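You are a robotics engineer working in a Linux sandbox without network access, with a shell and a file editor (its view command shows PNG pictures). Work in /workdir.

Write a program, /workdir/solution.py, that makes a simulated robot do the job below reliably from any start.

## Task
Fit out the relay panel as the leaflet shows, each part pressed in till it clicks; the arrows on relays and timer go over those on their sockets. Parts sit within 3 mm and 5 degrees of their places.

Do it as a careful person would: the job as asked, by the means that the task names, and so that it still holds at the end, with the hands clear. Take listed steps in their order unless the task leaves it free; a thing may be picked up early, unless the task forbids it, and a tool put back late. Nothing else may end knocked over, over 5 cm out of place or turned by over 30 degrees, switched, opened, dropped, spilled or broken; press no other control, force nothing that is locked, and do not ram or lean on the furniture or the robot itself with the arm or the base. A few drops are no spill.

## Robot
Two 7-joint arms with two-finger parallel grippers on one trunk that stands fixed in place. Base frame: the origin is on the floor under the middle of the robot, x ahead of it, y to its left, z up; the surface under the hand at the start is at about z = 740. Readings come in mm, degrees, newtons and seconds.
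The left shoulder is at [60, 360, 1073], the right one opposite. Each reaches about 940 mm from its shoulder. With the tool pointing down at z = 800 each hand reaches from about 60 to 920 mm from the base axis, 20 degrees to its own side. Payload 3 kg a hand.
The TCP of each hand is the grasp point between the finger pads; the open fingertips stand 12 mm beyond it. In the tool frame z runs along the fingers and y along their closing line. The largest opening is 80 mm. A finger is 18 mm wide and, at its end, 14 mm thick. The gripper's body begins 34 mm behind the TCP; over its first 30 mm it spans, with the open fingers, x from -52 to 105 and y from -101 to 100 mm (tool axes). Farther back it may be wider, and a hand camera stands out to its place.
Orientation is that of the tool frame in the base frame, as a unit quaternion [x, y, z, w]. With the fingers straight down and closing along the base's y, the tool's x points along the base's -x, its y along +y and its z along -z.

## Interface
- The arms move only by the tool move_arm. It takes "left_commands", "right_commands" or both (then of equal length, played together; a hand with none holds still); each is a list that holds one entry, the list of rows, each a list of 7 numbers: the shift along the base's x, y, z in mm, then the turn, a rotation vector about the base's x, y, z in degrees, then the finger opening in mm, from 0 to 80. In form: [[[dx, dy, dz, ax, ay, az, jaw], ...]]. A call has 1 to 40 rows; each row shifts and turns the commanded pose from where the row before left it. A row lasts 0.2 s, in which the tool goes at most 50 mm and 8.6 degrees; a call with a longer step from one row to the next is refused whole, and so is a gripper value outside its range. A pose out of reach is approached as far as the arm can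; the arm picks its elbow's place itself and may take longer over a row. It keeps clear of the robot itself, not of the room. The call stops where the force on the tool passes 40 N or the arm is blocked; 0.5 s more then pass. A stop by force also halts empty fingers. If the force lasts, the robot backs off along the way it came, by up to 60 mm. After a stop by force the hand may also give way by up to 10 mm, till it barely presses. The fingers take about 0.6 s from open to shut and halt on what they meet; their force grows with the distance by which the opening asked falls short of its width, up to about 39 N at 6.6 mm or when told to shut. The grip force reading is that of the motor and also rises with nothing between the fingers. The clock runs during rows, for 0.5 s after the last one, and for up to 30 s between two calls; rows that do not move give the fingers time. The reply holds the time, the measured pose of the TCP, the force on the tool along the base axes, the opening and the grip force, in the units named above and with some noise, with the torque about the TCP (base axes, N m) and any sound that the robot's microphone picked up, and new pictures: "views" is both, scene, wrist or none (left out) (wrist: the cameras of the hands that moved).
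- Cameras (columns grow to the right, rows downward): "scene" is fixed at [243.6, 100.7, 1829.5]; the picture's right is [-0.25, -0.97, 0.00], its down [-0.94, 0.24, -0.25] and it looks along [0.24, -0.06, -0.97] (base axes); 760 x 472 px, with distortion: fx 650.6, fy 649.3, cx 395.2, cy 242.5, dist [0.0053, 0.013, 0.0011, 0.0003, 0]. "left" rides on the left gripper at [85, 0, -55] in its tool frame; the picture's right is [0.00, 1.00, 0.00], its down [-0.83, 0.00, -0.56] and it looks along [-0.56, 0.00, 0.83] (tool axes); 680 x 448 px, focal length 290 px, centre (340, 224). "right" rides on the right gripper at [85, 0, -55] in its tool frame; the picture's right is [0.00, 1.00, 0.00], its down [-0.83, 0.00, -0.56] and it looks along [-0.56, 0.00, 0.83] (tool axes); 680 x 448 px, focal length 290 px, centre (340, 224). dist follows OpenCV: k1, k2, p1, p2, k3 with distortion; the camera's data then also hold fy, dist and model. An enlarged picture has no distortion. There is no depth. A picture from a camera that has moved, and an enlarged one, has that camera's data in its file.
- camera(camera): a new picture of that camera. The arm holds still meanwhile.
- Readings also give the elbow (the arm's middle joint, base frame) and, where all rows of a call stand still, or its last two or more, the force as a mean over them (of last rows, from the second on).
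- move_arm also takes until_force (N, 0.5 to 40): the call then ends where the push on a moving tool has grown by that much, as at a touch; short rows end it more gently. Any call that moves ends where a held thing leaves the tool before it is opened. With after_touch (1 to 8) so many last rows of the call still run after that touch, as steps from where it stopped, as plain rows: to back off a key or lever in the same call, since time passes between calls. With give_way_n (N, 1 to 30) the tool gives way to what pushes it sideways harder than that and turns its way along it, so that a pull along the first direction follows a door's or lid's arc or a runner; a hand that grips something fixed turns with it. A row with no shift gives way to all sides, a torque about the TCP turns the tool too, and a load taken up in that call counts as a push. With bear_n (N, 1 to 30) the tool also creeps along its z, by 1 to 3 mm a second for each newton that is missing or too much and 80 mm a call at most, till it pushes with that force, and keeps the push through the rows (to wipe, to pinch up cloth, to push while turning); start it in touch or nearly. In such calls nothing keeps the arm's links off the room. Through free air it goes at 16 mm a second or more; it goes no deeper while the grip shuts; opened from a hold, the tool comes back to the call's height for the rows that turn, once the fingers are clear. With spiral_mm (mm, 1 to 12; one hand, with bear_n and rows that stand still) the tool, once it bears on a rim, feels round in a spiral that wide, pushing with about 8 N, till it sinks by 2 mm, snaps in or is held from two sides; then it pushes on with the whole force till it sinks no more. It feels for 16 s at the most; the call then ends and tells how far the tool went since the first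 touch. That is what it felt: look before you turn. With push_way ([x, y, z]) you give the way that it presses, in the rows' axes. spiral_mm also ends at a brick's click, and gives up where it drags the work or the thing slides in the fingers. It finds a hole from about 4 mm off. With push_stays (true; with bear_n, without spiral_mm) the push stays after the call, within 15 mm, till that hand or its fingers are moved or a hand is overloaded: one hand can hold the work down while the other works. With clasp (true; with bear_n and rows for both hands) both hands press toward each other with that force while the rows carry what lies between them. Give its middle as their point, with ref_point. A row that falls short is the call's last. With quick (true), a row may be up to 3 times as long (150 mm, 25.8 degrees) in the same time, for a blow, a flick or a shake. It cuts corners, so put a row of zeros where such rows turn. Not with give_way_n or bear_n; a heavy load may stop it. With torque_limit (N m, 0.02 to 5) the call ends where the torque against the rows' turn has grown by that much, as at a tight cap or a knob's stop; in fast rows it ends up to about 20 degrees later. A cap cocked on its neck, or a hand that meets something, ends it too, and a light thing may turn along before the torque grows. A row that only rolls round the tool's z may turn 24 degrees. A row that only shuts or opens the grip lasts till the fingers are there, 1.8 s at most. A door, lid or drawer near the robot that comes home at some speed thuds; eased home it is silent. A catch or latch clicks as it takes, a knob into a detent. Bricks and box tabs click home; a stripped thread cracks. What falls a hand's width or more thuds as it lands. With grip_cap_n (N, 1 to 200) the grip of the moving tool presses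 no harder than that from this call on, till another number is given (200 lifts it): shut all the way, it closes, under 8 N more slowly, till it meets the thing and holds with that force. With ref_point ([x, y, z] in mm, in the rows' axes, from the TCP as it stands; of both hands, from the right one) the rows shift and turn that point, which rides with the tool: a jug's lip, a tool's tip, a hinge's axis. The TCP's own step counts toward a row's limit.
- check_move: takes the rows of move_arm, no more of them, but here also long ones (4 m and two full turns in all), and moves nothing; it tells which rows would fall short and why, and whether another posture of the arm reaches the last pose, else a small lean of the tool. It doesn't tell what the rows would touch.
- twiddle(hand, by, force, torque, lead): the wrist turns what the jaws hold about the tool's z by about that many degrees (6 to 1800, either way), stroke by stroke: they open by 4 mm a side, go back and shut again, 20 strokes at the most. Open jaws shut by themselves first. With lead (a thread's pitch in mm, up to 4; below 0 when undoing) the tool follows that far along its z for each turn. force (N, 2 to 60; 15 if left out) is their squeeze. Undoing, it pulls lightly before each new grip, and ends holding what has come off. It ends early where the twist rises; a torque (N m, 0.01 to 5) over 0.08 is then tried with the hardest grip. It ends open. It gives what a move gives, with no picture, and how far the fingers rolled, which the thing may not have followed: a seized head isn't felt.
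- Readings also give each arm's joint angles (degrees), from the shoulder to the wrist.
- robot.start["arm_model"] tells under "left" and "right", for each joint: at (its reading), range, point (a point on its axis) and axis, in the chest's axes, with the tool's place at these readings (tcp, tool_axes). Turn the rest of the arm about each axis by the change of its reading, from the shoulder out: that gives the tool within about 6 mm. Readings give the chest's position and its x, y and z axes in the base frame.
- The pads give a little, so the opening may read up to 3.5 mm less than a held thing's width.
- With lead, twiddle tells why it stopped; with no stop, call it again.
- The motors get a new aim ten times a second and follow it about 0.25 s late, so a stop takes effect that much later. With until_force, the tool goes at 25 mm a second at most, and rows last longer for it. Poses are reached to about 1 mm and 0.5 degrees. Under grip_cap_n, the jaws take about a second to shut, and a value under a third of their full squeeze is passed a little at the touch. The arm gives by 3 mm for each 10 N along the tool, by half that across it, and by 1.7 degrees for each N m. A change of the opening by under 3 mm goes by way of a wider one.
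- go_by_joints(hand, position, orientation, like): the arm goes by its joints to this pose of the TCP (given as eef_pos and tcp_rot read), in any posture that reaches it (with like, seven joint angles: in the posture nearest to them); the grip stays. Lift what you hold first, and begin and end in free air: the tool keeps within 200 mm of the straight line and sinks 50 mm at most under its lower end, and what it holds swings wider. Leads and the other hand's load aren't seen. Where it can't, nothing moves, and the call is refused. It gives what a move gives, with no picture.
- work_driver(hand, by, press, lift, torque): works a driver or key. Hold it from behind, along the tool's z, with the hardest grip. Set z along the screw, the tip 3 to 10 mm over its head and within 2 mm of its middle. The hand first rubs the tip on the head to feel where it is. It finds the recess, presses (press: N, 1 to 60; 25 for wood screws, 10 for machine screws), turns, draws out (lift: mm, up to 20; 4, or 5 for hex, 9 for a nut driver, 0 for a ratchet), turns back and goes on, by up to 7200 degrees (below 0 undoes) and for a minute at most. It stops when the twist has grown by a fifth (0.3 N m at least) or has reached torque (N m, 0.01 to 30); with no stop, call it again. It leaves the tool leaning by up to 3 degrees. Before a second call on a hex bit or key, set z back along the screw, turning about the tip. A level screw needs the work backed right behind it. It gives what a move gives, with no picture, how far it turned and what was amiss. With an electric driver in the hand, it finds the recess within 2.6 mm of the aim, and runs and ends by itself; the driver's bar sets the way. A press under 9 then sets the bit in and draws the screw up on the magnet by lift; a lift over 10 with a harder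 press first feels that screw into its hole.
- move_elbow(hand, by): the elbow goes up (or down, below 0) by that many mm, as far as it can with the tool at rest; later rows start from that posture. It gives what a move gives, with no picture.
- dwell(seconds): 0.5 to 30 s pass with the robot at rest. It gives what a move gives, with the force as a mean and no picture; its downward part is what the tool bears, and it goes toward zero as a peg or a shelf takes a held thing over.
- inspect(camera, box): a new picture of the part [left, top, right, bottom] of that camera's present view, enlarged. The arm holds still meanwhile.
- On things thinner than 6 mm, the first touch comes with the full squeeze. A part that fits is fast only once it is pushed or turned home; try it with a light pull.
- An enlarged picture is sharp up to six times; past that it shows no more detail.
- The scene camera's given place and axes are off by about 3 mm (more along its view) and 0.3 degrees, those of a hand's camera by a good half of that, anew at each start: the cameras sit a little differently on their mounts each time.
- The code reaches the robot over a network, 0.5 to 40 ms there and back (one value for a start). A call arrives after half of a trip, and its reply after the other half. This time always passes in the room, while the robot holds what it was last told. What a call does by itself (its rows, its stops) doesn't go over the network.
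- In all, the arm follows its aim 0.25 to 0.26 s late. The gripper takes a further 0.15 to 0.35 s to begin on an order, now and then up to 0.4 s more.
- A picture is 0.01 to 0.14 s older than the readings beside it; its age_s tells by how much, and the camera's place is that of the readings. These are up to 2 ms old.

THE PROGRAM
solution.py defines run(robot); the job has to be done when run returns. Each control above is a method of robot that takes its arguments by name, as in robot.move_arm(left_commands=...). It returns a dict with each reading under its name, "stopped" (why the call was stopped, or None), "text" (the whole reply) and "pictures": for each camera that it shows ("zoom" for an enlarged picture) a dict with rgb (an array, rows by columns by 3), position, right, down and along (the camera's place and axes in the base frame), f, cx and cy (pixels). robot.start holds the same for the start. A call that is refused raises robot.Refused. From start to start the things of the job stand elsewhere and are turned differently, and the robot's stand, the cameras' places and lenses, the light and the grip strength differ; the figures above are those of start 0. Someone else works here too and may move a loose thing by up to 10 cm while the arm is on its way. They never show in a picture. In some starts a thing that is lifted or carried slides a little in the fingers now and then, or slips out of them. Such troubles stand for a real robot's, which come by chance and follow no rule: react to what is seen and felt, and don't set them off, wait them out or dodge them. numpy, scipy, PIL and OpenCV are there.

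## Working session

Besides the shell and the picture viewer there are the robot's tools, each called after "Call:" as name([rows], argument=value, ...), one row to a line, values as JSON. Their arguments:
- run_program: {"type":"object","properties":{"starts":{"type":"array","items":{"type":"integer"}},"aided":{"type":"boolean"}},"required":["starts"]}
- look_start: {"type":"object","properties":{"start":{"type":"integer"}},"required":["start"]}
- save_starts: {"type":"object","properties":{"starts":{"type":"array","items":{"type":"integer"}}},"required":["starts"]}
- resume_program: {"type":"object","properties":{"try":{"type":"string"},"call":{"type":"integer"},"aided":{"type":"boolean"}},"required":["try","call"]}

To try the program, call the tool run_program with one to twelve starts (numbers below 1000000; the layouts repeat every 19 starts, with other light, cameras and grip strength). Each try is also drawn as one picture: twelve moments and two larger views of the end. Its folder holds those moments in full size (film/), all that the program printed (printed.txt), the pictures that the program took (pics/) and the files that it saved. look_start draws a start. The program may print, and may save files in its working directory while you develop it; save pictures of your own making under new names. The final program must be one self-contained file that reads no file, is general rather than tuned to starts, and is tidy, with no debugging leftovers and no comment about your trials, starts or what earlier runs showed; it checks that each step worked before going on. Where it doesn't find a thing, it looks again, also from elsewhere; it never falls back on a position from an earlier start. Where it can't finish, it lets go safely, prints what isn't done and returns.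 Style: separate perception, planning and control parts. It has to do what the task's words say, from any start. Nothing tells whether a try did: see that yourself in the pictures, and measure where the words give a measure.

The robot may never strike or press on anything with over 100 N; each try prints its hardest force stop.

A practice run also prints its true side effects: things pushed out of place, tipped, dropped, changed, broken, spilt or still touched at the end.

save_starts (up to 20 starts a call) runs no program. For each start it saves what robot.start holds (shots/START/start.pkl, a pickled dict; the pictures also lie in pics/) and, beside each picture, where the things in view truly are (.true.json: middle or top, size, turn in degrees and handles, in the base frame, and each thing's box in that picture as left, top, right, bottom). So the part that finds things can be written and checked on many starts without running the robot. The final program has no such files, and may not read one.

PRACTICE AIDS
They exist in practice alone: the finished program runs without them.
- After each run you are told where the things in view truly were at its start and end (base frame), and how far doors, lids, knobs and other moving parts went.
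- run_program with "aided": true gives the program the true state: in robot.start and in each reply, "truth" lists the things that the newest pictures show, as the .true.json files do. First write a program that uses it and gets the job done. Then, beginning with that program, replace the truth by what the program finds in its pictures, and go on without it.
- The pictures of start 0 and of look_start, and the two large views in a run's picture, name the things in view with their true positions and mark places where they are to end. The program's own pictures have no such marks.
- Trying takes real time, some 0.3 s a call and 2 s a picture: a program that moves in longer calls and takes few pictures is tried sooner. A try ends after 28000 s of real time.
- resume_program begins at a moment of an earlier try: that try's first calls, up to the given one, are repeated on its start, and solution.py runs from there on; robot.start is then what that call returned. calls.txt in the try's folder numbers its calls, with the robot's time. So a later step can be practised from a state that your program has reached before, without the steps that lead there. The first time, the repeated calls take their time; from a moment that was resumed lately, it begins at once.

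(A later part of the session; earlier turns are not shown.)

View /workdir/tmp/m.png

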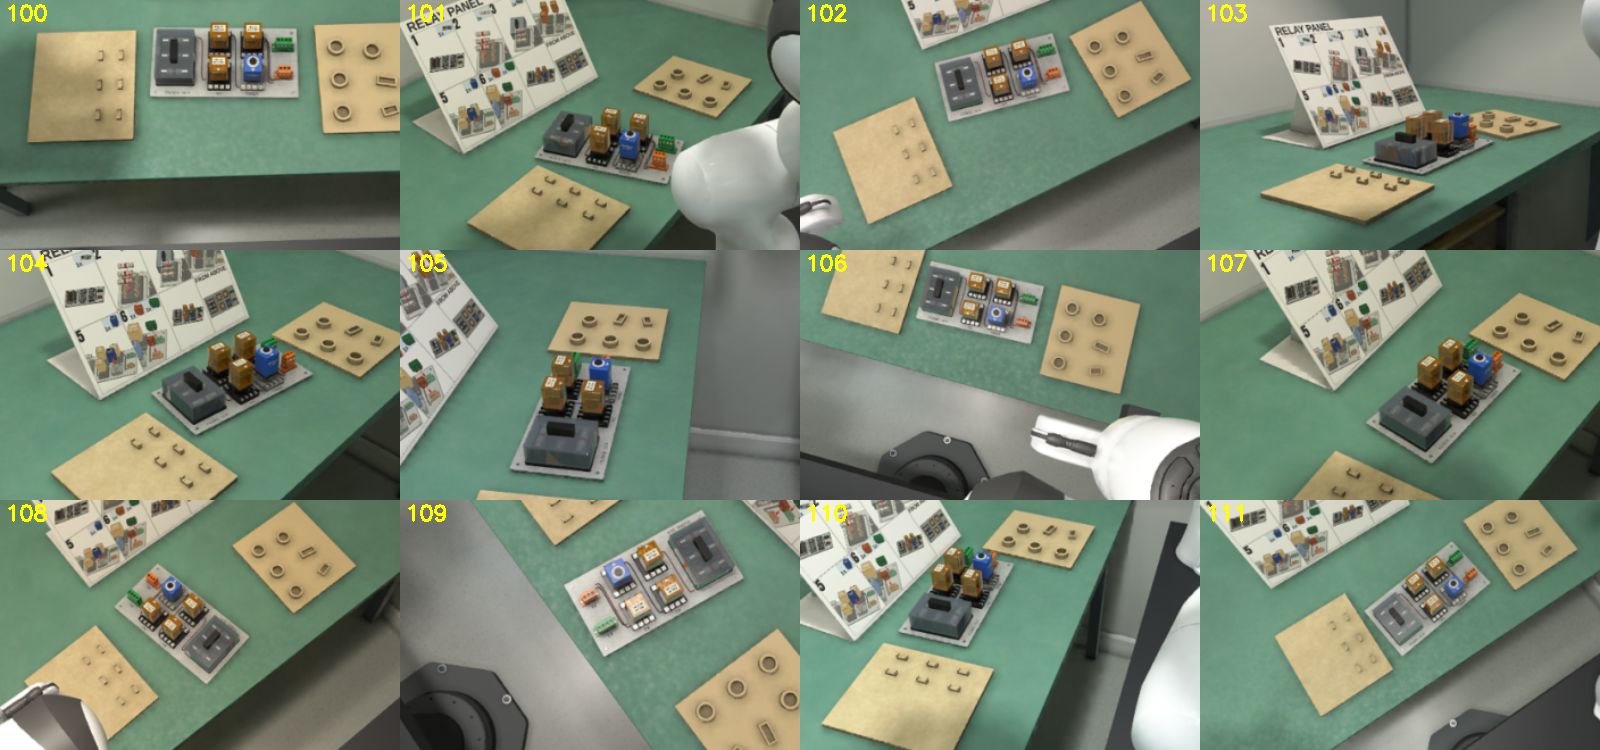

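Call:
run_program(starts=[112,113,114,115,116,117,118,5130,5131,5132,5133,5134])

```text
start 112: the program ran to its end; ended at 1083 s after 702 calls; force stops 0; side effects: none; picture: runs/026_start112/film.png
truly, at the start (base frame, mm): relay panel middle [548.0, 36.0, 759.0], turned 161.0 degrees; cartridge fuse middle [372.0, 252.0, 747.0], turned 80.0 degrees; cartridge fuse middle [609.0, 240.0, 757.0], turned -133.0 degrees; cartridge fuse middle [484.0, 389.0, 753.0], turned 81.0 degrees; fuse cover middle [564.0, 362.0, 775.0], turned -24.0 degrees; amber relay middle [542.0, -176.0, 771.0], turned -110.0 degrees; amber relay middle [431.0, -143.0, 771.0], turned 99.0 degrees; amber relay middle [384.0, -352.0, 771.0], turned 7.0 degrees; blue timer middle [595.0, -347.0, 784.0], turned 102.0 degrees; green terminal plug middle [659.0, -122.0, 754.0], turned 77.0 degrees; orange terminal plug middle [524.0, -121.0, 755.0], turned 21.0 degrees; relay board middle [533.0, -297.0, 752.0], turned -93.0 degrees; fuse board middle [524.0, 270.0, 750.0], turned -90.0 degrees; relay panel leaflet middle [842.0, 6.0, 873.0], turned -90.0 degrees
truly, at the end (base frame, mm): relay panel middle [548.0, 35.0, 759.0], turned 161.0 degrees; cartridge fuse middle [628.0, -27.0, 773.0], turned -19.0 degrees; cartridge fuse middle [639.0, 4.0, 773.0], turned 161.0 degrees; cartridge fuse middle [650.0, 35.0, 773.0], turned -19.0 degrees; fuse cover middle [639.0, 4.0, 779.0], turned 161.0 degrees; amber relay middle [546.0, 0.0, 787.0], turned 161.0 degrees; amber relay middle [568.0, 64.0, 787.0], turned 161.0 degrees; amber relay middle [486.0, 21.0, 788.0], turned 162.0 degrees; blue timer middle [508.0, 85.0, 789.0], turned 161.0 degrees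; green terminal plug middle [429.0, 45.0, 767.0], turned 161.0 degrees; orange terminal plug middle [448.0, 101.0, 768.0], turned 161.0 degrees
middle fuse: home
back fuse: home
front fuse: home
fuse cover: the part left the fingers on the way
The fuse cover is out of the fingers.
fuse cover: the part left the fingers on the way
The fuse cover is out of the fingers.
fuse cover: home
relay K1: home
relay K2: the part left the fingers on the way
The relay is out of the fingers.
relay K2: the part left the fingers on the way down
The relay is out of the fingers.
relay K2: home
relay K3: home
timer: home
green plug X1: home
orange plug X2: home
All parts are home.

start 113: the program ran to its end; ended at 1096 s after 656 calls; force stops 0; side effects: none; picture: runs/026_start113/film.png
truly, at the start (base frame, mm): relay panel middle [639.0, -125.0, 759.0], turned -88.0 degrees; cartridge fuse middle [616.0, 143.0, 757.0], turned 31.0 degrees; cartridge fuse middle [513.0, -29.0, 747.0], turned -78.0 degrees; cartridge fuse middle [775.0, 93.0, 747.0], turned -56.0 degrees; fuse cover middle [568.0, 267.0, 775.0], turned -120.0 degrees; amber relay middle [767.0, -81.0, 771.0], turned 54.0 degrees; amber relay middle [623.0, -408.0, 777.0], turned 90.0 degrees; amber relay middle [489.0, -111.0, 771.0], turned 82.0 degrees; blue timer middle [477.0, -293.0, 774.0], turned 165.0 degrees; green terminal plug middle [757.0, -422.0, 754.0], turned 116.0 degrees; orange terminal plug middle [472.0, -482.0, 754.0], turned 122.0 degrees; relay board middle [624.0, -390.0, 752.0], turned -90.0 degrees; fuse board middle [606.0, 191.0, 750.0], turned -90.0 degrees
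truly, at the end (base frame, mm): relay panel middle [639.0, -124.0, 759.0], turned -89.0 degrees; cartridge fuse middle [604.0, -30.0, 773.0], turned -89.0 degrees; cartridge fuse middle [670.0, -28.0, 773.0], turned -89.0 degrees; cartridge fuse middle [637.0, -29.0, 773.0], turned -89.0 degrees; fuse cover middle [637.0, -28.0, 779.0], turned 91.0 degrees; amber relay middle [674.0, -178.0, 787.0], turned -89.0 degrees; amber relay middle [604.0, -115.0, 787.0], turned -89.0 degrees; amber relay middle [672.0, -114.0, 787.0], turned -88.0 degrees; blue timer middle [606.0, -179.0, 789.0], turned -89.0 degrees; green terminal plug middle [671.0, -240.0, 768.0], turned -89.0 degrees; orange terminal plug middle [611.0, -241.0, 767.0], turned -88.0 degrees
middle fuse: home
back fuse: home
front fuse: home
fuse cover: home
relay K1: home
relay K2: home
relay K3: home
timer: home
green plug X1: home
orange plug X2: home
All parts are home.

start 114: the program ran to its end; ended at 1053 s after 654 calls; force stops 0; side effects: none; picture: runs/026_start114/film.png
truly, at the start (base frame, mm): relay panel middle [490.0, 44.0, 759.0], turned -90.0 degrees; cartridge fuse middle [557.0, 285.0, 757.0], turned 103.0 degrees; cartridge fuse middle [353.0, 317.0, 755.0], turned -11.0 degrees; cartridge fuse middle [331.0, 133.0, 747.0], turned -155.0 degrees; fuse cover middle [397.0, 440.0, 770.0], turned 107.0 degrees; amber relay middle [549.0, -103.0, 770.0], turned 175.0 degrees; amber relay middle [607.0, -169.0, 771.0], turned 143.0 degrees; amber relay middle [368.0, -359.0, 771.0], turned 53.0 degrees; blue timer middle [479.0, -271.0, 784.0], turned -69.0 degrees; green terminal plug middle [620.0, -274.0, 754.0], turned -38.0 degrees; orange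 terminal plug middle [363.0, -8.0, 755.0], turned -20.0 degrees; fuse board middle [477.0, 317.0, 750.0], turned -91.0 degrees; relay board middle [474.0, -240.0, 752.0], turned -90.0 degrees; relay panel leaflet middle [814.0, -5.0, 873.0], turned -110.0 degrees
truly, at the end (base frame, mm): relay panel middle [489.0, 45.0, 759.0], turned -90.0 degrees; cartridge fuse middle [456.0, 141.0, 773.0], turned -90.0 degrees; cartridge fuse middle [522.0, 141.0, 773.0], turned 90.0 degrees; cartridge fuse middle [489.0, 141.0, 773.0], turned -90.0 degrees; fuse cover middle [489.0, 141.0, 779.0], turned 90.0 degrees; amber relay middle [455.0, 55.0, 787.0], turned -90.0 degrees; amber relay middle [523.0, 55.0, 787.0], turned -90.0 degrees; amber relay middle [523.0, -9.0, 787.0], turned -90.0 degrees; blue timer middle [455.0, -9.0, 789.0], turned -90.0 degrees; green terminal plug middle [519.0, -71.0, 767.0], turned -90.0 degrees; orange terminal plug middle [459.0, -72.0, 768.0], turned -90.0 degrees
middle fuse: home
back fuse: home
front fuse: home
fuse cover: the part left the fingers on the way
The fuse cover is out of the fingers.
fuse cover: home
relay K1: home
relay K2: home
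relay K3: home
timer: home
green plug X1: home
orange plug X2: home
All parts are home.

start 115: the program ran to its end; ended at 2096 s after 1197 calls; force stops 0; side effects: rp cover is still touched; picture: runs/026_start115/film.png
truly, at the start (base frame, mm): relay panel middle [528.0, -87.0, 759.0], turned -4.0 degrees; cartridge fuse middle [421.0, 117.0, 757.0], turned 22.0 degrees; cartridge fuse middle [676.0, 93.0, 747.0], turned -156.0 degrees; cartridge fuse middle [491.0, 103.0, 757.0], turned 98.0 degrees; fuse cover middle [607.0, 197.0, 775.0], turned -95.0 degrees; amber relay middle [543.0, -283.0, 781.0], turned 159.0 degrees; amber relay middle [388.0, -409.0, 771.0], turned -87.0 degrees; amber relay middle [358.0, -289.0, 757.0], turned -109.0 degrees; blue timer middle [641.0, -429.0, 784.0], turned 59.0 degrees; green terminal plug middle [488.0, -404.0, 757.0], turned -122.0 degrees; orange terminal plug middle [435.0, -229.0, 754.0], turned 54.0 degrees; relay board middle [531.0, -380.0, 752.0], turned -89.0 degrees; fuse board middle [526.0, 176.0, 750.0], turned -86.0 degrees
truly, at the end (base frame, mm): relay panel middle [528.0, -87.0, 759.0], turned -4.0 degrees; cartridge fuse middle [435.0, -48.0, 773.0], turned 176.0 degrees; cartridge fuse middle [430.0, -114.0, 773.0], turned -4.0 degrees; cartridge fuse middle [432.0, -81.0, 773.0], turned -4.0 degrees; fuse cover middle [406.0, 353.0, 1251.0], turned -1.0 degrees; amber relay middle [543.0, -283.0, 781.0], turned 159.0 degrees; amber relay middle [388.0, -409.0, 771.0], turned -87.0 degrees; amber relay middle [358.0, -289.0, 757.0], turned -109.0 degrees; blue timer middle [641.0, -429.0, 784.0], turned 59.0 degrees; green terminal plug middle [488.0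, -404.0, 757.0], turned -122.0 degrees; orange terminal plug middle [435.0, -229.0, 754.0], turned 54.0 degrees
middle fuse: home
back fuse: home
front fuse: home
fuse cover: the part left the fingers on the way
The fuse cover is out of the fingers.
fuse cover: the fuse cover is not in the fingers
The fuse cover is out of the fingers.
fuse cover: the fuse cover is not in the fingers
Given up: the fuse cover could not be fitted
The fuse cover is out of the fingers.
Not done: fuse cover, relay K1, relay K2, relay K3, timer, green plug X1, orange plug X2

start 116: the program ran to its end; ended at 743 s after 476 calls; force stops 0; side effects: none; picture: runs/026_start116/film.png
truly, at the start (base frame, mm): relay panel middle [654.0, 90.0, 759.0], turned -90.0 degrees; cartridge fuse middle [465.0, 203.0, 747.0], turned -57.0 degrees; cartridge fuse middle [540.0, 110.0, 747.0], turned 174.0 degrees; cartridge fuse middle [732.0, 455.0, 757.0], turned -137.0 degrees; fuse cover middle [575.0, 338.0, 775.0], turned 100.0 degrees; amber relay middle [488.0, -313.0, 771.0], turned -139.0 degrees; amber relay middle [769.0, 62.0, 771.0], turned -93.0 degrees; amber relay middle [476.0, 54.0, 771.0], turned 7.0 degrees; blue timer middle [768.0, -76.0, 774.0], turned -149.0 degrees; green terminal plug middle [711.0, -258.0, 764.0], turned -112.0 degrees; orange terminal plug middle [570.0, -270.0, 764.0], turned -163.0 degrees; relay board middle [606.0, -194.0, 752.0], turned -86.0 degrees; fuse board middle [646.0, 387.0, 750.0], turned -88.0 degrees
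truly, at the end (base frame, mm): relay panel middle [654.0, 90.0, 759.0], turned -90.0 degrees; cartridge fuse middle [621.0, 186.0, 773.0], turned -90.0 degrees; cartridge fuse middle [687.0, 186.0, 773.0], turned 90.0 degrees; cartridge fuse middle [654.0, 186.0, 773.0], turned -90.0 degrees; fuse cover middle [654.0, 186.0, 779.0], turned 90.0 degrees; amber relay middle [620.0, 100.0, 787.0], turned -90.0 degrees; amber relay middle [688.0, 36.0, 787.0], turned -90.0 degrees; amber relay middle [688.0, 100.0, 787.0], turned -90.0 degrees; blue timer middle [620.0, 36.0, 789.0], turned -90.0 degrees; green terminal plug middle [684.0, -26.0, 768.0], turned -90.0 degrees; orange terminal plug middle [624.0, -26.0, 767.0], turned -91.0 degrees
middle fuse: home
back fuse: home
front fuse: home
fuse cover: home
relay K1: home
relay K2: home
relay K3: home
timer: home
green plug X1: home
orange plug X2: home
All parts are home.

start 117: the program ran to its end; ended at 3196 s after 1469 calls; force stops 0; side effects: none; picture: runs/026_start117/film.png
truly, at the start (base frame, mm): relay panel middle [604.0, -60.0, 759.0], turned -90.0 degrees; cartridge fuse middle [427.0, 97.0, 747.0], turned -32.0 degrees; cartridge fuse middle [564.0, 175.0, 757.0], turned -46.0 degrees; cartridge fuse middle [468.0, -104.0, 747.0], turned -15.0 degrees; fuse cover middle [489.0, 313.0, 772.0], turned -37.0 degrees; amber relay middle [715.0, -109.0, 771.0], turned -164.0 degrees; amber relay middle [420.0, -34.0, 771.0], turned -130.0 degrees; amber relay middle [472.0, -161.0, 771.0], turned -101.0 degrees; blue timer middle [733.0, -261.0, 774.0], turned 136.0 degrees; green terminal plug middle [417.0, -146.0, 754.0], turned -153.0 degrees; orange terminal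 plug middle [474.0, -209.0, 754.0], turned 135.0 degrees; fuse board middle [594.0, 244.0, 750.0], turned -85.0 degrees; relay board middle [536.0, -366.0, 752.0], turned -82.0 degrees; relay panel leaflet middle [864.0, 37.0, 873.0], turned -86.0 degrees
truly, at the end (base frame, mm): relay panel middle [602.0, -60.0, 759.0], turned -90.0 degrees; cartridge fuse middle [602.0, 35.0, 773.0], turned -90.0 degrees; cartridge fuse middle [569.0, 35.0, 773.0], turned -90.0 degrees; cartridge fuse middle [635.0, 36.0, 773.0], turned 90.0 degrees; fuse cover middle [602.0, 36.0, 779.0], turned -90.0 degrees; amber relay middle [568.0, -50.0, 787.0], turned -90.0 degrees; amber relay middle [637.0, -114.0, 787.0], turned -90.0 degrees; amber relay middle [636.0, -50.0, 787.0], turned -90.0 degrees; blue timer middle [569.0, -114.0, 789.0], turned -90.0 degrees; green terminal plug middle [633.0, -176.0, 768.0], turned -90.0 degrees; orange terminal plug middle [753.0, -342.0, 754.0], turned 105.0 degrees
middle fuse: home
back fuse: home
front fuse: home
fuse cover: home
relay K1: home
relay K2: home
relay K3: home
timer: home
green plug X1: home
orange plug X2: the part left the fingers on the way
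The orange plug is out of the fingers.
orange plug X2: the part left the fingers on the way down
The orange plug is out of the fingers.
Given up: the orange plug X2 could not be fitted
Not done: orange plug X2

start 118: the program ran to its end; ended at 1126 s after 694 calls; force stops 0; side effects: none; picture: runs/026_start118/film.png
truly, at the start (base frame, mm): relay panel middle [533.0, -64.0, 759.0], turned -85.0 degrees; cartridge fuse middle [652.0, 93.0, 747.0], turned -65.0 degrees; cartridge fuse middle [726.0, 150.0, 757.0], turned -112.0 degrees; cartridge fuse middle [641.0, 352.0, 747.0], turned 169.0 degrees; fuse cover middle [686.0, 258.0, 775.0], turned 140.0 degrees; amber relay middle [658.0, -62.0, 771.0], turned -28.0 degrees; amber relay middle [781.0, -237.0, 771.0], turned 90.0 degrees; amber relay middle [605.0, -454.0, 771.0], turned 125.0 degrees; blue timer middle [738.0, -167.0, 757.0], turned 95.0 degrees; green terminal plug middle [758.0, -69.0, 754.0], turned 137.0 degrees; orange terminal plug middle [792.0, -323.0, 747.0], turned -90.0 degrees; fuse board middle [624.0, 220.0, 750.0], turned -90.0 degrees; relay board middle [624.0, -340.0, 752.0], turned -90.0 degrees
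truly, at the end (base frame, mm): relay panel middle [532.0, -64.0, 759.0], turned -85.0 degrees; cartridge fuse middle [557.0, 34.0, 773.0], turned -85.0 degrees; cartridge fuse middle [524.0, 32.0, 773.0], turned -85.0 degrees; cartridge fuse middle [491.0, 29.0, 773.0], turned 95.0 degrees; fuse cover middle [524.0, 32.0, 779.0], turned 95.0 degrees; amber relay middle [565.0, -51.0, 787.0], turned -85.0 degrees; amber relay middle [571.0, -115.0, 787.0], turned -85.0 degrees; amber relay middle [497.0, -57.0, 787.0], turned -85.0 degrees; blue timer middle [503.0, -120.0, 789.0], turned -85.0 degrees; green terminal plug middle [572.0, -176.0, 768.0], turned -85.0 degrees; orange terminal plug middle [512.0, -182.0, 768.0], turned -86.0 degrees
middle fuse: home
back fuse: home
front fuse: home
fuse cover: home
relay K1: home
relay K2: things do not lie as they did
relay K2: home
relay K3: home
timer: home
green plug X1: home
orange plug X2: home
All parts are home.

start 5130: the program ran to its end; ended at 975 s after 605 calls; force stops 0; side effects: none; picture: runs/026_start5130/film.png
truly, at the start (base frame, mm): relay panel middle [490.0, 44.0, 759.0], turned -90.0 degrees; cartridge fuse middle [557.0, 284.0, 757.0], turned 103.0 degrees; cartridge fuse middle [354.0, 317.0, 755.0], turned -11.0 degrees; cartridge fuse middle [331.0, 133.0, 747.0], turned -155.0 degrees; fuse cover middle [397.0, 440.0, 770.0], turned 107.0 degrees; amber relay middle [548.0, -103.0, 770.0], turned 175.0 degrees; amber relay middle [607.0, -169.0, 771.0], turned 143.0 degrees; amber relay middle [368.0, -359.0, 771.0], turned 53.0 degrees; blue timer middle [479.0, -271.0, 784.0], turned -69.0 degrees; green terminal plug middle [620.0, -274.0, 754.0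], turned -38.0 degrees; orange terminal plug middle [363.0, -8.0, 755.0], turned -20.0 degrees; fuse board middle [477.0, 317.0, 750.0], turned -91.0 degrees; relay panel leaflet middle [814.0, -5.0, 873.0], turned -110.0 degrees; relay board middle [474.0, -240.0, 752.0], turned -90.0 degrees
truly, at the end (base frame, mm): relay panel middle [489.0, 44.0, 759.0], turned -90.0 degrees; cartridge fuse middle [455.0, 140.0, 773.0], turned 90.0 degrees; cartridge fuse middle [521.0, 141.0, 773.0], turned -90.0 degrees; cartridge fuse middle [488.0, 140.0, 773.0], turned -90.0 degrees; fuse cover middle [488.0, 140.0, 779.0], turned 90.0 degrees; amber relay middle [455.0, 54.0, 787.0], turned -90.0 degrees; amber relay middle [523.0, 55.0, 787.0], turned -89.0 degrees; amber relay middle [523.0, -9.0, 787.0], turned -90.0 degrees; blue timer middle [455.0, -10.0, 789.0], turned -90.0 degrees; green terminal plug middle [520.0, -71.0, 768.0], turned -90.0 degrees; orange terminal plug middle [460.0, -72.0, 768.0], turned -90.0 degrees
middle fuse: home
back fuse: home
front fuse: home
fuse cover: home
relay K1: home
relay K2: home
relay K3: home
timer: home
green plug X1: home
orange plug X2: home
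All parts are home.

start 5131: the program ran to its end; ended at 1247 s after 750 calls; force stops 0; side effects: none; picture: runs/026_start5131/film.png
truly, at the start (base frame, mm): relay panel middle [528.0, -87.0, 759.0], turned -4.0 degrees; cartridge fuse middle [421.0, 117.0, 757.0], turned 22.0 degrees; cartridge fuse middle [676.0, 93.0, 747.0], turned -156.0 degrees; cartridge fuse middle [491.0, 103.0, 757.0], turned 98.0 degrees; fuse cover middle [607.0, 197.0, 775.0], turned -95.0 degrees; amber relay middle [543.0, -283.0, 781.0], turned 159.0 degrees; amber relay middle [388.0, -409.0, 771.0], turned -87.0 degrees; amber relay middle [358.0, -289.0, 757.0], turned -109.0 degrees; blue timer middle [641.0, -429.0, 784.0], turned 59.0 degrees; green terminal plug middle [488.0, -404.0, 757.0], turned -122.0 degrees; orange terminal plug middle [435.0, -229.0, 754.0], turned 54.0 degrees; relay board middle [531.0, -380.0, 752.0], turned -89.0 degrees; fuse board middle [526.0, 176.0, 750.0], turned -86.0 degrees
truly, at the end (base frame, mm): relay panel middle [527.0, -87.0, 759.0], turned -4.0 degrees; cartridge fuse middle [432.0, -81.0, 773.0], turned 176.0 degrees; cartridge fuse middle [430.0, -114.0, 773.0], turned -4.0 degrees; cartridge fuse middle [434.0, -48.0, 773.0], turned -4.0 degrees; fuse cover middle [431.0, -81.0, 779.0], turned 177.0 degrees; amber relay middle [519.0, -53.0, 787.0], turned -3.0 degrees; amber relay middle [583.0, -57.0, 787.0], turned -3.0 degrees; amber relay middle [515.0, -120.0, 787.0], turned -3.0 degrees; blue timer middle [579.0, -124.0, 789.0], turned -3.0 degrees; green terminal plug middle [645.0, -64.0, 768.0], turned -3.0 degrees; orange terminal plug middle [641.0, -124.0, 767.0], turned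 -4.0 degrees
middle fuse: home
back fuse: the fingers caught on something
back fuse: home
front fuse: home
fuse cover: home
relay K1: home
relay K2: home
relay K3: home
timer: home
green plug X1: home
orange plug X2: home
All parts are home.

start 5132: the program ran to its end; ended at 758 s after 506 calls; force stops 0; side effects: none; picture: runs/026_start5132/film.png
truly, at the start (base frame, mm): relay panel middle [654.0, 90.0, 759.0], turned -90.0 degrees; cartridge fuse middle [465.0, 203.0, 747.0], turned -57.0 degrees; cartridge fuse middle [540.0, 110.0, 747.0], turned 174.0 degrees; cartridge fuse middle [732.0, 455.0, 757.0], turned -137.0 degrees; fuse cover middle [575.0, 338.0, 775.0], turned 100.0 degrees; amber relay middle [488.0, -313.0, 771.0], turned -139.0 degrees; amber relay middle [769.0, 62.0, 771.0], turned -93.0 degrees; amber relay middle [476.0, 54.0, 771.0], turned 7.0 degrees; blue timer middle [768.0, -76.0, 774.0], turned -149.0 degrees; green terminal plug middle [711.0, -257.0, 764.0], turned -112.0 degrees; orange terminal plug middle [570.0, -269.0, 764.0], turned -163.0 degrees; fuse board middle [645.0, 387.0, 750.0], turned -88.0 degrees; relay board middle [606.0, -194.0, 752.0], turned -86.0 degrees
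truly, at the end (base frame, mm): relay panel middle [654.0, 90.0, 759.0], turned -90.0 degrees; cartridge fuse middle [687.0, 186.0, 773.0], turned -90.0 degrees; cartridge fuse middle [621.0, 186.0, 773.0], turned 90.0 degrees; cartridge fuse middle [654.0, 186.0, 773.0], turned -90.0 degrees; fuse cover middle [654.0, 186.0, 779.0], turned 90.0 degrees; amber relay middle [620.0, 100.0, 787.0], turned -90.0 degrees; amber relay middle [688.0, 36.0, 787.0], turned -90.0 degrees; amber relay middle [688.0, 100.0, 787.0], turned -90.0 degrees; blue timer middle [620.0, 36.0, 789.0], turned -90.0 degrees; green terminal plug middle [684.0, -26.0, 768.0], turned -90.0 degrees; orange terminal plug middle [624.0, -26.0, 768.0], turned -91.0 degrees
middle fuse: things do not lie as they did
middle fuse: home
back fuse: home
front fuse: home
fuse cover: home
relay K1: home
relay K2: home
relay K3: home
timer: home
green plug X1: home
orange plug X2: home
All parts are home.

start 5133: the program ran to its end; ended at 968 s after 592 calls; force stops 0; side effects: none; picture: runs/026_start5133/film.png
truly, at the start (base frame, mm): relay panel middle [604.0, -60.0, 759.0], turned -90.0 degrees; cartridge fuse middle [427.0, 97.0, 747.0], turned -32.0 degrees; cartridge fuse middle [564.0, 176.0, 757.0], turned -46.0 degrees; cartridge fuse middle [468.0, -104.0, 747.0], turned -15.0 degrees; fuse cover middle [489.0, 314.0, 772.0], turned -37.0 degrees; amber relay middle [715.0, -109.0, 771.0], turned -164.0 degrees; amber relay middle [420.0, -34.0, 771.0], turned -130.0 degrees; amber relay middle [472.0, -161.0, 771.0], turned -101.0 degrees; blue timer middle [733.0, -261.0, 774.0], turned 136.0 degrees; green terminal plug middle [417.0, -146.0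, 754.0], turned -153.0 degrees; orange terminal plug middle [474.0, -209.0, 754.0], turned 135.0 degrees; fuse board middle [594.0, 244.0, 750.0], turned -85.0 degrees; relay board middle [536.0, -365.0, 752.0], turned -82.0 degrees; relay panel leaflet middle [864.0, 38.0, 873.0], turned -86.0 degrees
truly, at the end (base frame, mm): relay panel middle [604.0, -60.0, 759.0], turned -90.0 degrees; cartridge fuse middle [604.0, 36.0, 773.0], turned -90.0 degrees; cartridge fuse middle [571.0, 36.0, 773.0], turned -90.0 degrees; cartridge fuse middle [637.0, 36.0, 773.0], turned 90.0 degrees; fuse cover middle [604.0, 36.0, 779.0], turned -90.0 degrees; amber relay middle [570.0, -50.0, 787.0], turned -90.0 degrees; amber relay middle [638.0, -50.0, 787.0], turned -90.0 degrees; amber relay middle [638.0, -114.0, 787.0], turned -90.0 degrees; blue timer middle [570.0, -114.0, 789.0], turned -90.0 degrees; green terminal plug middle [634.0, -176.0, 768.0], turned -90.0 degrees; orange terminal plug middle [574.0, -175.0, 768.0], turned -90.0 degrees
middle fuse: home
back fuse: home
front fuse: things do not lie as they did
front fuse: home
fuse cover: home
relay K1: home
relay K2: home
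relay K3: home
timer: home
green plug X1: home
orange plug X2: home
All parts are home.

start 5134: the program ran to its end; ended at 1188 s after 725 calls; force stops 0; side effects: none; picture: runs/026_start5134/film.png
truly, at the start (base frame, mm): relay panel middle [533.0, -64.0, 759.0], turned -85.0 degrees; cartridge fuse middle [652.0, 93.0, 747.0], turned -65.0 degrees; cartridge fuse middle [726.0, 150.0, 757.0], turned -112.0 degrees; cartridge fuse middle [641.0, 352.0, 747.0], turned 169.0 degrees; fuse cover middle [686.0, 258.0, 775.0], turned 140.0 degrees; amber relay middle [658.0, -62.0, 771.0], turned -28.0 degrees; amber relay middle [781.0, -237.0, 771.0], turned 90.0 degrees; amber relay middle [605.0, -454.0, 771.0], turned 125.0 degrees; blue timer middle [738.0, -167.0, 757.0], turned 95.0 degrees; green terminal plug middle [758.0, -69.0, 754.0], turned 137.0 degrees; orange terminal plug middle [792.0, -323.0, 747.0], turned -90.0 degrees; fuse board middle [624.0, 220.0, 750.0], turned -90.0 degrees; relay board middle [624.0, -340.0, 752.0], turned -90.0 degrees; relay panel leaflet middle [918.0, -16.0, 873.0], turned -88.0 degrees
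truly, at the end (base frame, mm): relay panel middle [532.0, -63.0, 759.0], turned -85.0 degrees; cartridge fuse middle [524.0, 32.0, 773.0], turned -85.0 degrees; cartridge fuse middle [557.0, 35.0, 773.0], turned -85.0 degrees; cartridge fuse middle [491.0, 29.0, 773.0], turned 95.0 degrees; fuse cover middle [524.0, 32.0, 779.0], turned -85.0 degrees; amber relay middle [565.0, -50.0, 787.0], turned -85.0 degrees; amber relay middle [571.0, -114.0, 787.0], turned -85.0 degrees; amber relay middle [498.0, -56.0, 787.0], turned -86.0 degrees; blue timer middle [503.0, -120.0, 789.0], turned -85.0 degrees; green terminal plug middle [572.0, -176.0, 768.0], turned -85.0 degrees; orange terminal plug middle [513.0, -182.0, 768.0], turned -85.0 degrees
middle fuse: home
back fuse: home
front fuse: home
fuse cover: home
relay K1: home
relay K2: the part left the fingers on the way
The relay is out of the fingers.
relay K2: home
relay K3: home
timer: home
green plug X1: home
orange plug X2: home
All parts are home.
```

View /workdir/runs/026_start115/film.png

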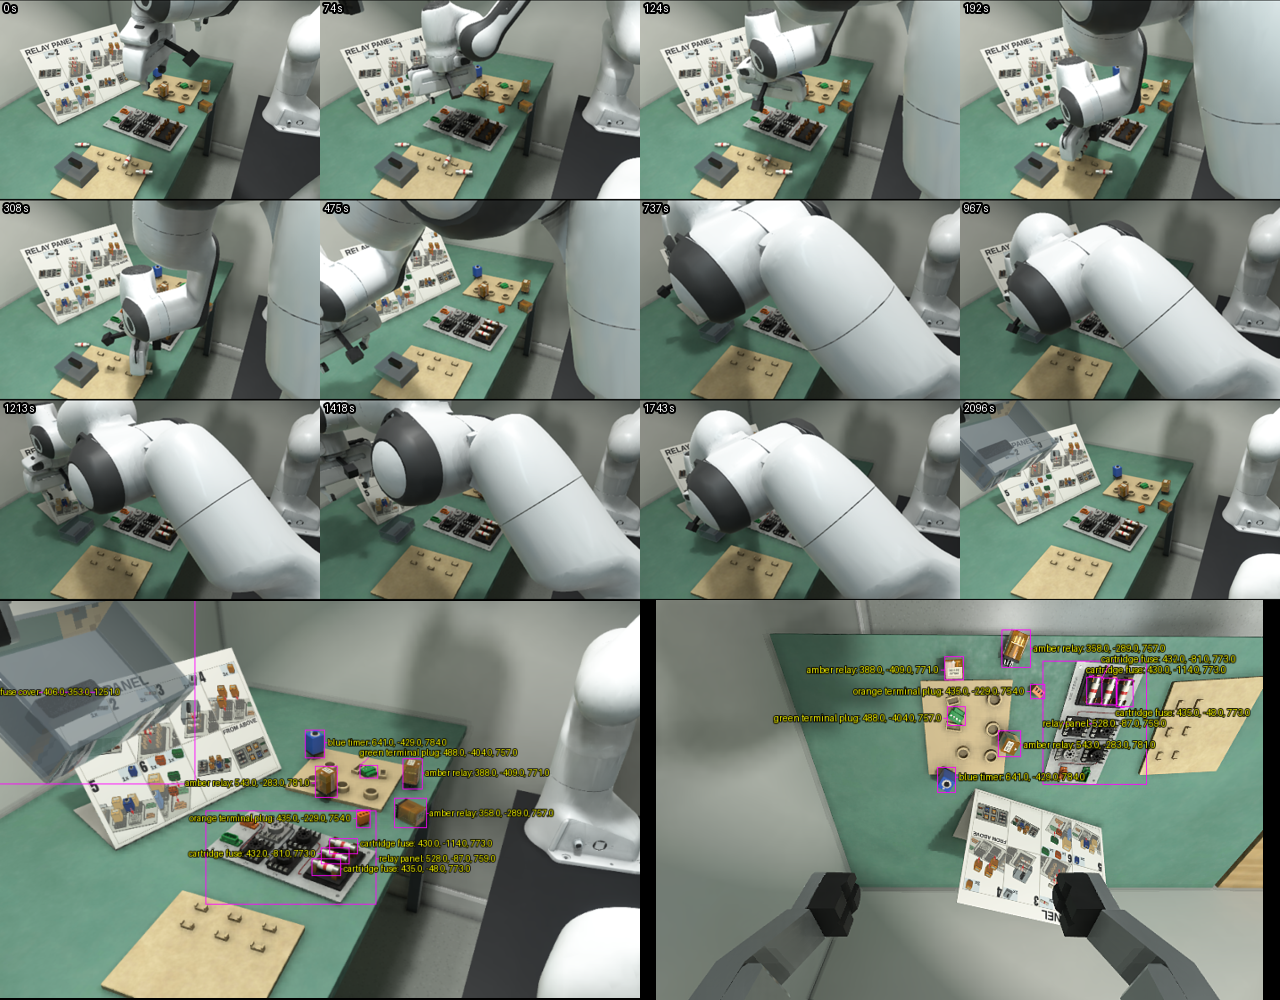

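```bash
cd /workdir; cat runs/026_start115/printed.txt | tail -14; wc -l runs/026_start115/calls.txt; ls runs/026_start115/pics | grep png | sed 's/.png//; s/_left/l/; s/_right/r/; s/_zoom/z/' | tr '\n' ' ' | cut -c1-2500
```

```text
middle fuse: home
back fuse: home
front fuse: home
fuse cover: the part left the fingers on the way
The fuse cover is out of the fingers.
fuse cover: the fuse cover is not in the fingers
The fuse cover is out of the fingers.
fuse cover: the fuse cover is not in the fingers
Given up: the fuse cover could not be fitted
The fuse cover is out of the fingers.
Not done: fuse cover, relay K1, relay K2, relay K3, timer, green plug X1, orange plug X2
1197 runs/026_start115/calls.txt
000l 000r 000_scene 010l 012l 016l 018l 023r 025r 029r 031r 040z 046z 052z 057z 061z 072z 078z 083z 089z 094z 1001l 1007l 1012l 1016z 1019z 1022z 1027l 102z 1048l 1051l 1057l 105z 1062l 1066z 1069z 1072z 1077l 108z 1096l 1100l 1105l 1110l 1114z 1117z 1120z 1125l 1145l 1148l 1153l 1159l 1164z 1167z 1170z 1175l 117l 1187l 1190l 1196l 1201l 1205z 1208z 1211z 1216l 1228l 1231l 1235l 1239l 1243z 1246z 1249z 1253l 128z 142z 145z 148z 156l 169z 170l 174z 175l 182z 190z 193z 196z 204l 216z 217l 221z 222l 228z 236z 240z 243z 249l 259z 273z 276z 279z 286l 297z 298l 303z 304l 310z 318z 321z 324z 328l 341l 344l 347l 351l 356z 359z 362z 367l 389l 392l 395l 398l 402z 405z 408z 414l 435l 438l 443l 448l 453z 456z 459z 463z 468z 473z 478l 498l 502l 507l 512l 517z 520z 523z 528l 548l 551l 556l 561l 566z 569z 572z 577l 598l 601l 607l 612l 616z 619z 622z 628l 648l 651l 657l 663l 667z 670z 673z 678l 699l 702l 708l 713l 717z 720z 723z 729l 748l 751l 756l 761l 765z 769z 772z 777l 797l 800l 806l 812l 816z 819z 822z 827l 848l 851l 857l 862l 866z 869z 872z 877l 898l 901l 907l 912l 916z 919z 922z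 927l 948l 951l 957l 962l 966z 969z 972z 977l 998l 
```

```bash
cd /workdir; cat > tmp/pm.py <<'E'
import sys,glob,cv2,numpy as np
ims=[]
for n in sys.argv[2:]:
    f=glob.glob(f'/workdir/runs/{sys.argv[1]}/pics/{int(n):03d}_*.png')[0]; im=cv2.resize(cv2.imread(f),(400,264)); cv2.putText(im,n,(5,20),0,0.7,(0,255,255),2); ims.append(im)
while len(ims)%4: ims.append(0*ims[0])
cv2.imwrite('/workdir/tmp/m.png',np.vstack([np.hstack(ims[i:i+4]) for i in range(0,len(ims),4)]))
E
python3 tmp/pm.py 026_start115 328 356 359 367 402 414 453 478 528 577 1243 1253; ls runs/026_start117/pics | grep png | sed 's/.png//; s/_left/l/; s/_right/r/; s/_zoom/z/' | sort -n | tr '\n' ' ' | cut -c500-2000
```

```text
 494z 501z 505z 508z 512r 524z 525r 529z 530r 535z 547l 556z 557l 561z 562l 570z 576z 580z 583z 591l 609l 612l 617l 622l 631z 634z 637z 644r 660r 663r 666r 670r 674z 677z 681z 689r 704r 707r 711r 715r 719z 723z 726z 732r 746r 749r 753r 757r 761z 764z 767z 774r 797r 800r 803r 807r 812z 815z 818z 823r 846r 849r 853r 857r 861z 864z 867z 873r 892r 895r 899r 903r 907z 910z 913z 919r 938r 941r 945r 949r 953z 956z 959z 965r 984r 987r 991r 995r 999z 1002z 1005z 1012r 1035r 1038r 1042r 1046r 1050z 1053z 1056z 1062r 1081r 1084r 1088r 1092r 1096z 1099z 1102z 1108r 1127r 1130r 1134r 1138r 1142z 1145z 1148z 1155r 1177r 1180r 1184r 1188r 1192z 1195z 1198z 1204r 1224r 1227r 1231r 1235r 1239z 1242z 1245z 1254r 1275r 1278r 1283r 1287r 1291z 1294z 1297z 1303r 1324r 1327r 1331r 1335r 1339z 1342z 1345z 1351r 1374r 1377r 1381r 1386r 1390z 1393z 1396z 1402r 1426r 1429r 1433r 1437r 1442z 1445z 1448z 1456r 1477r 1480r 1485r 1489r 1493z 1496z 1499z 1506r 1526r 1529r 1533r 1537r 
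```

View /workdir/tmp/m.png

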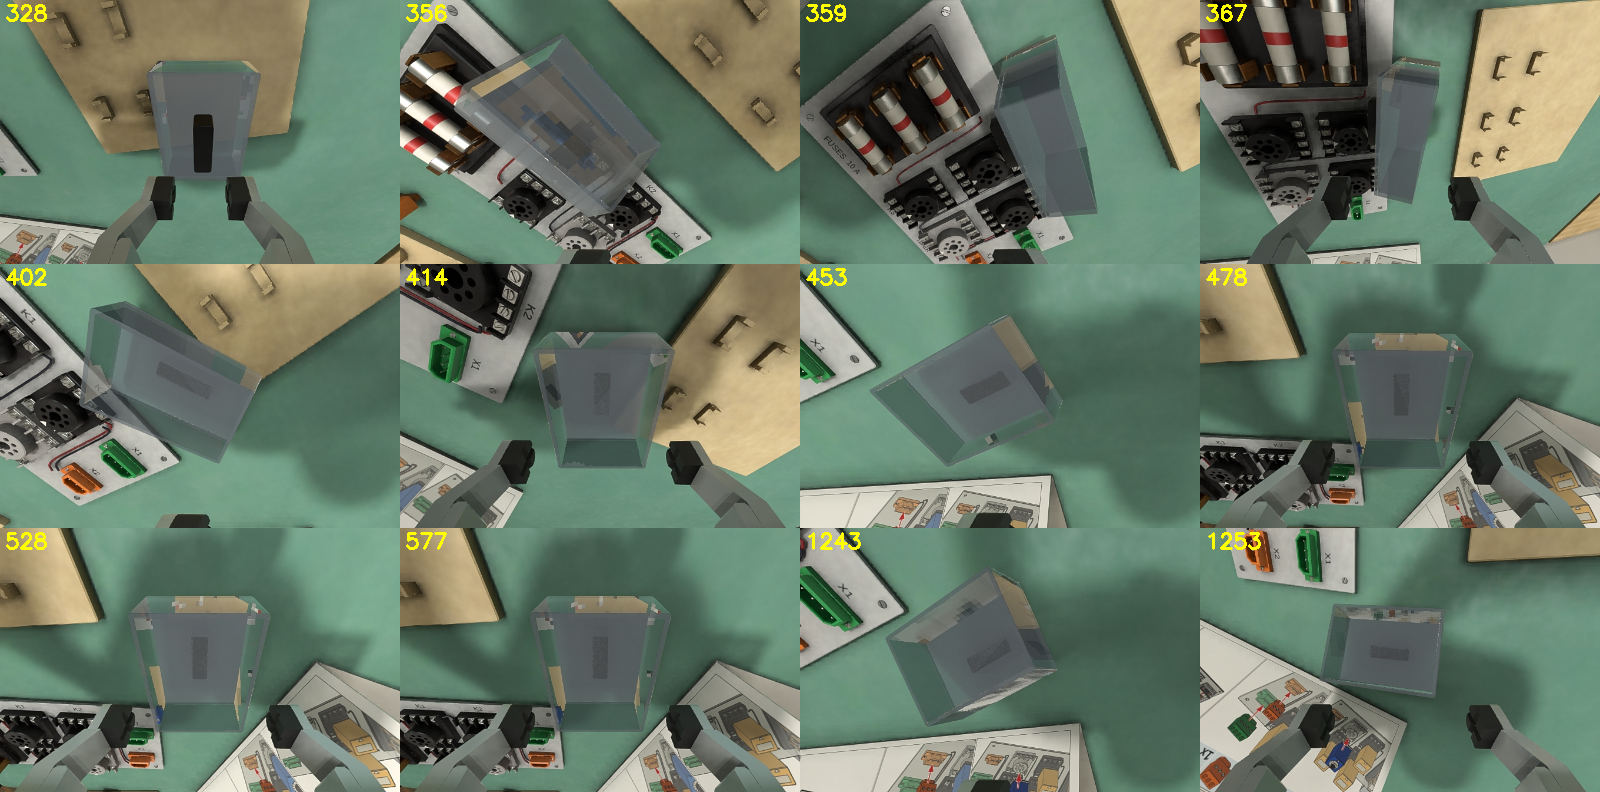

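```bash
cd /workdir; python3 tmp/pm.py 026_start117 631 644 674 689 723 732 764 774 823 873 1448 1506
```

```text
(no output)
```

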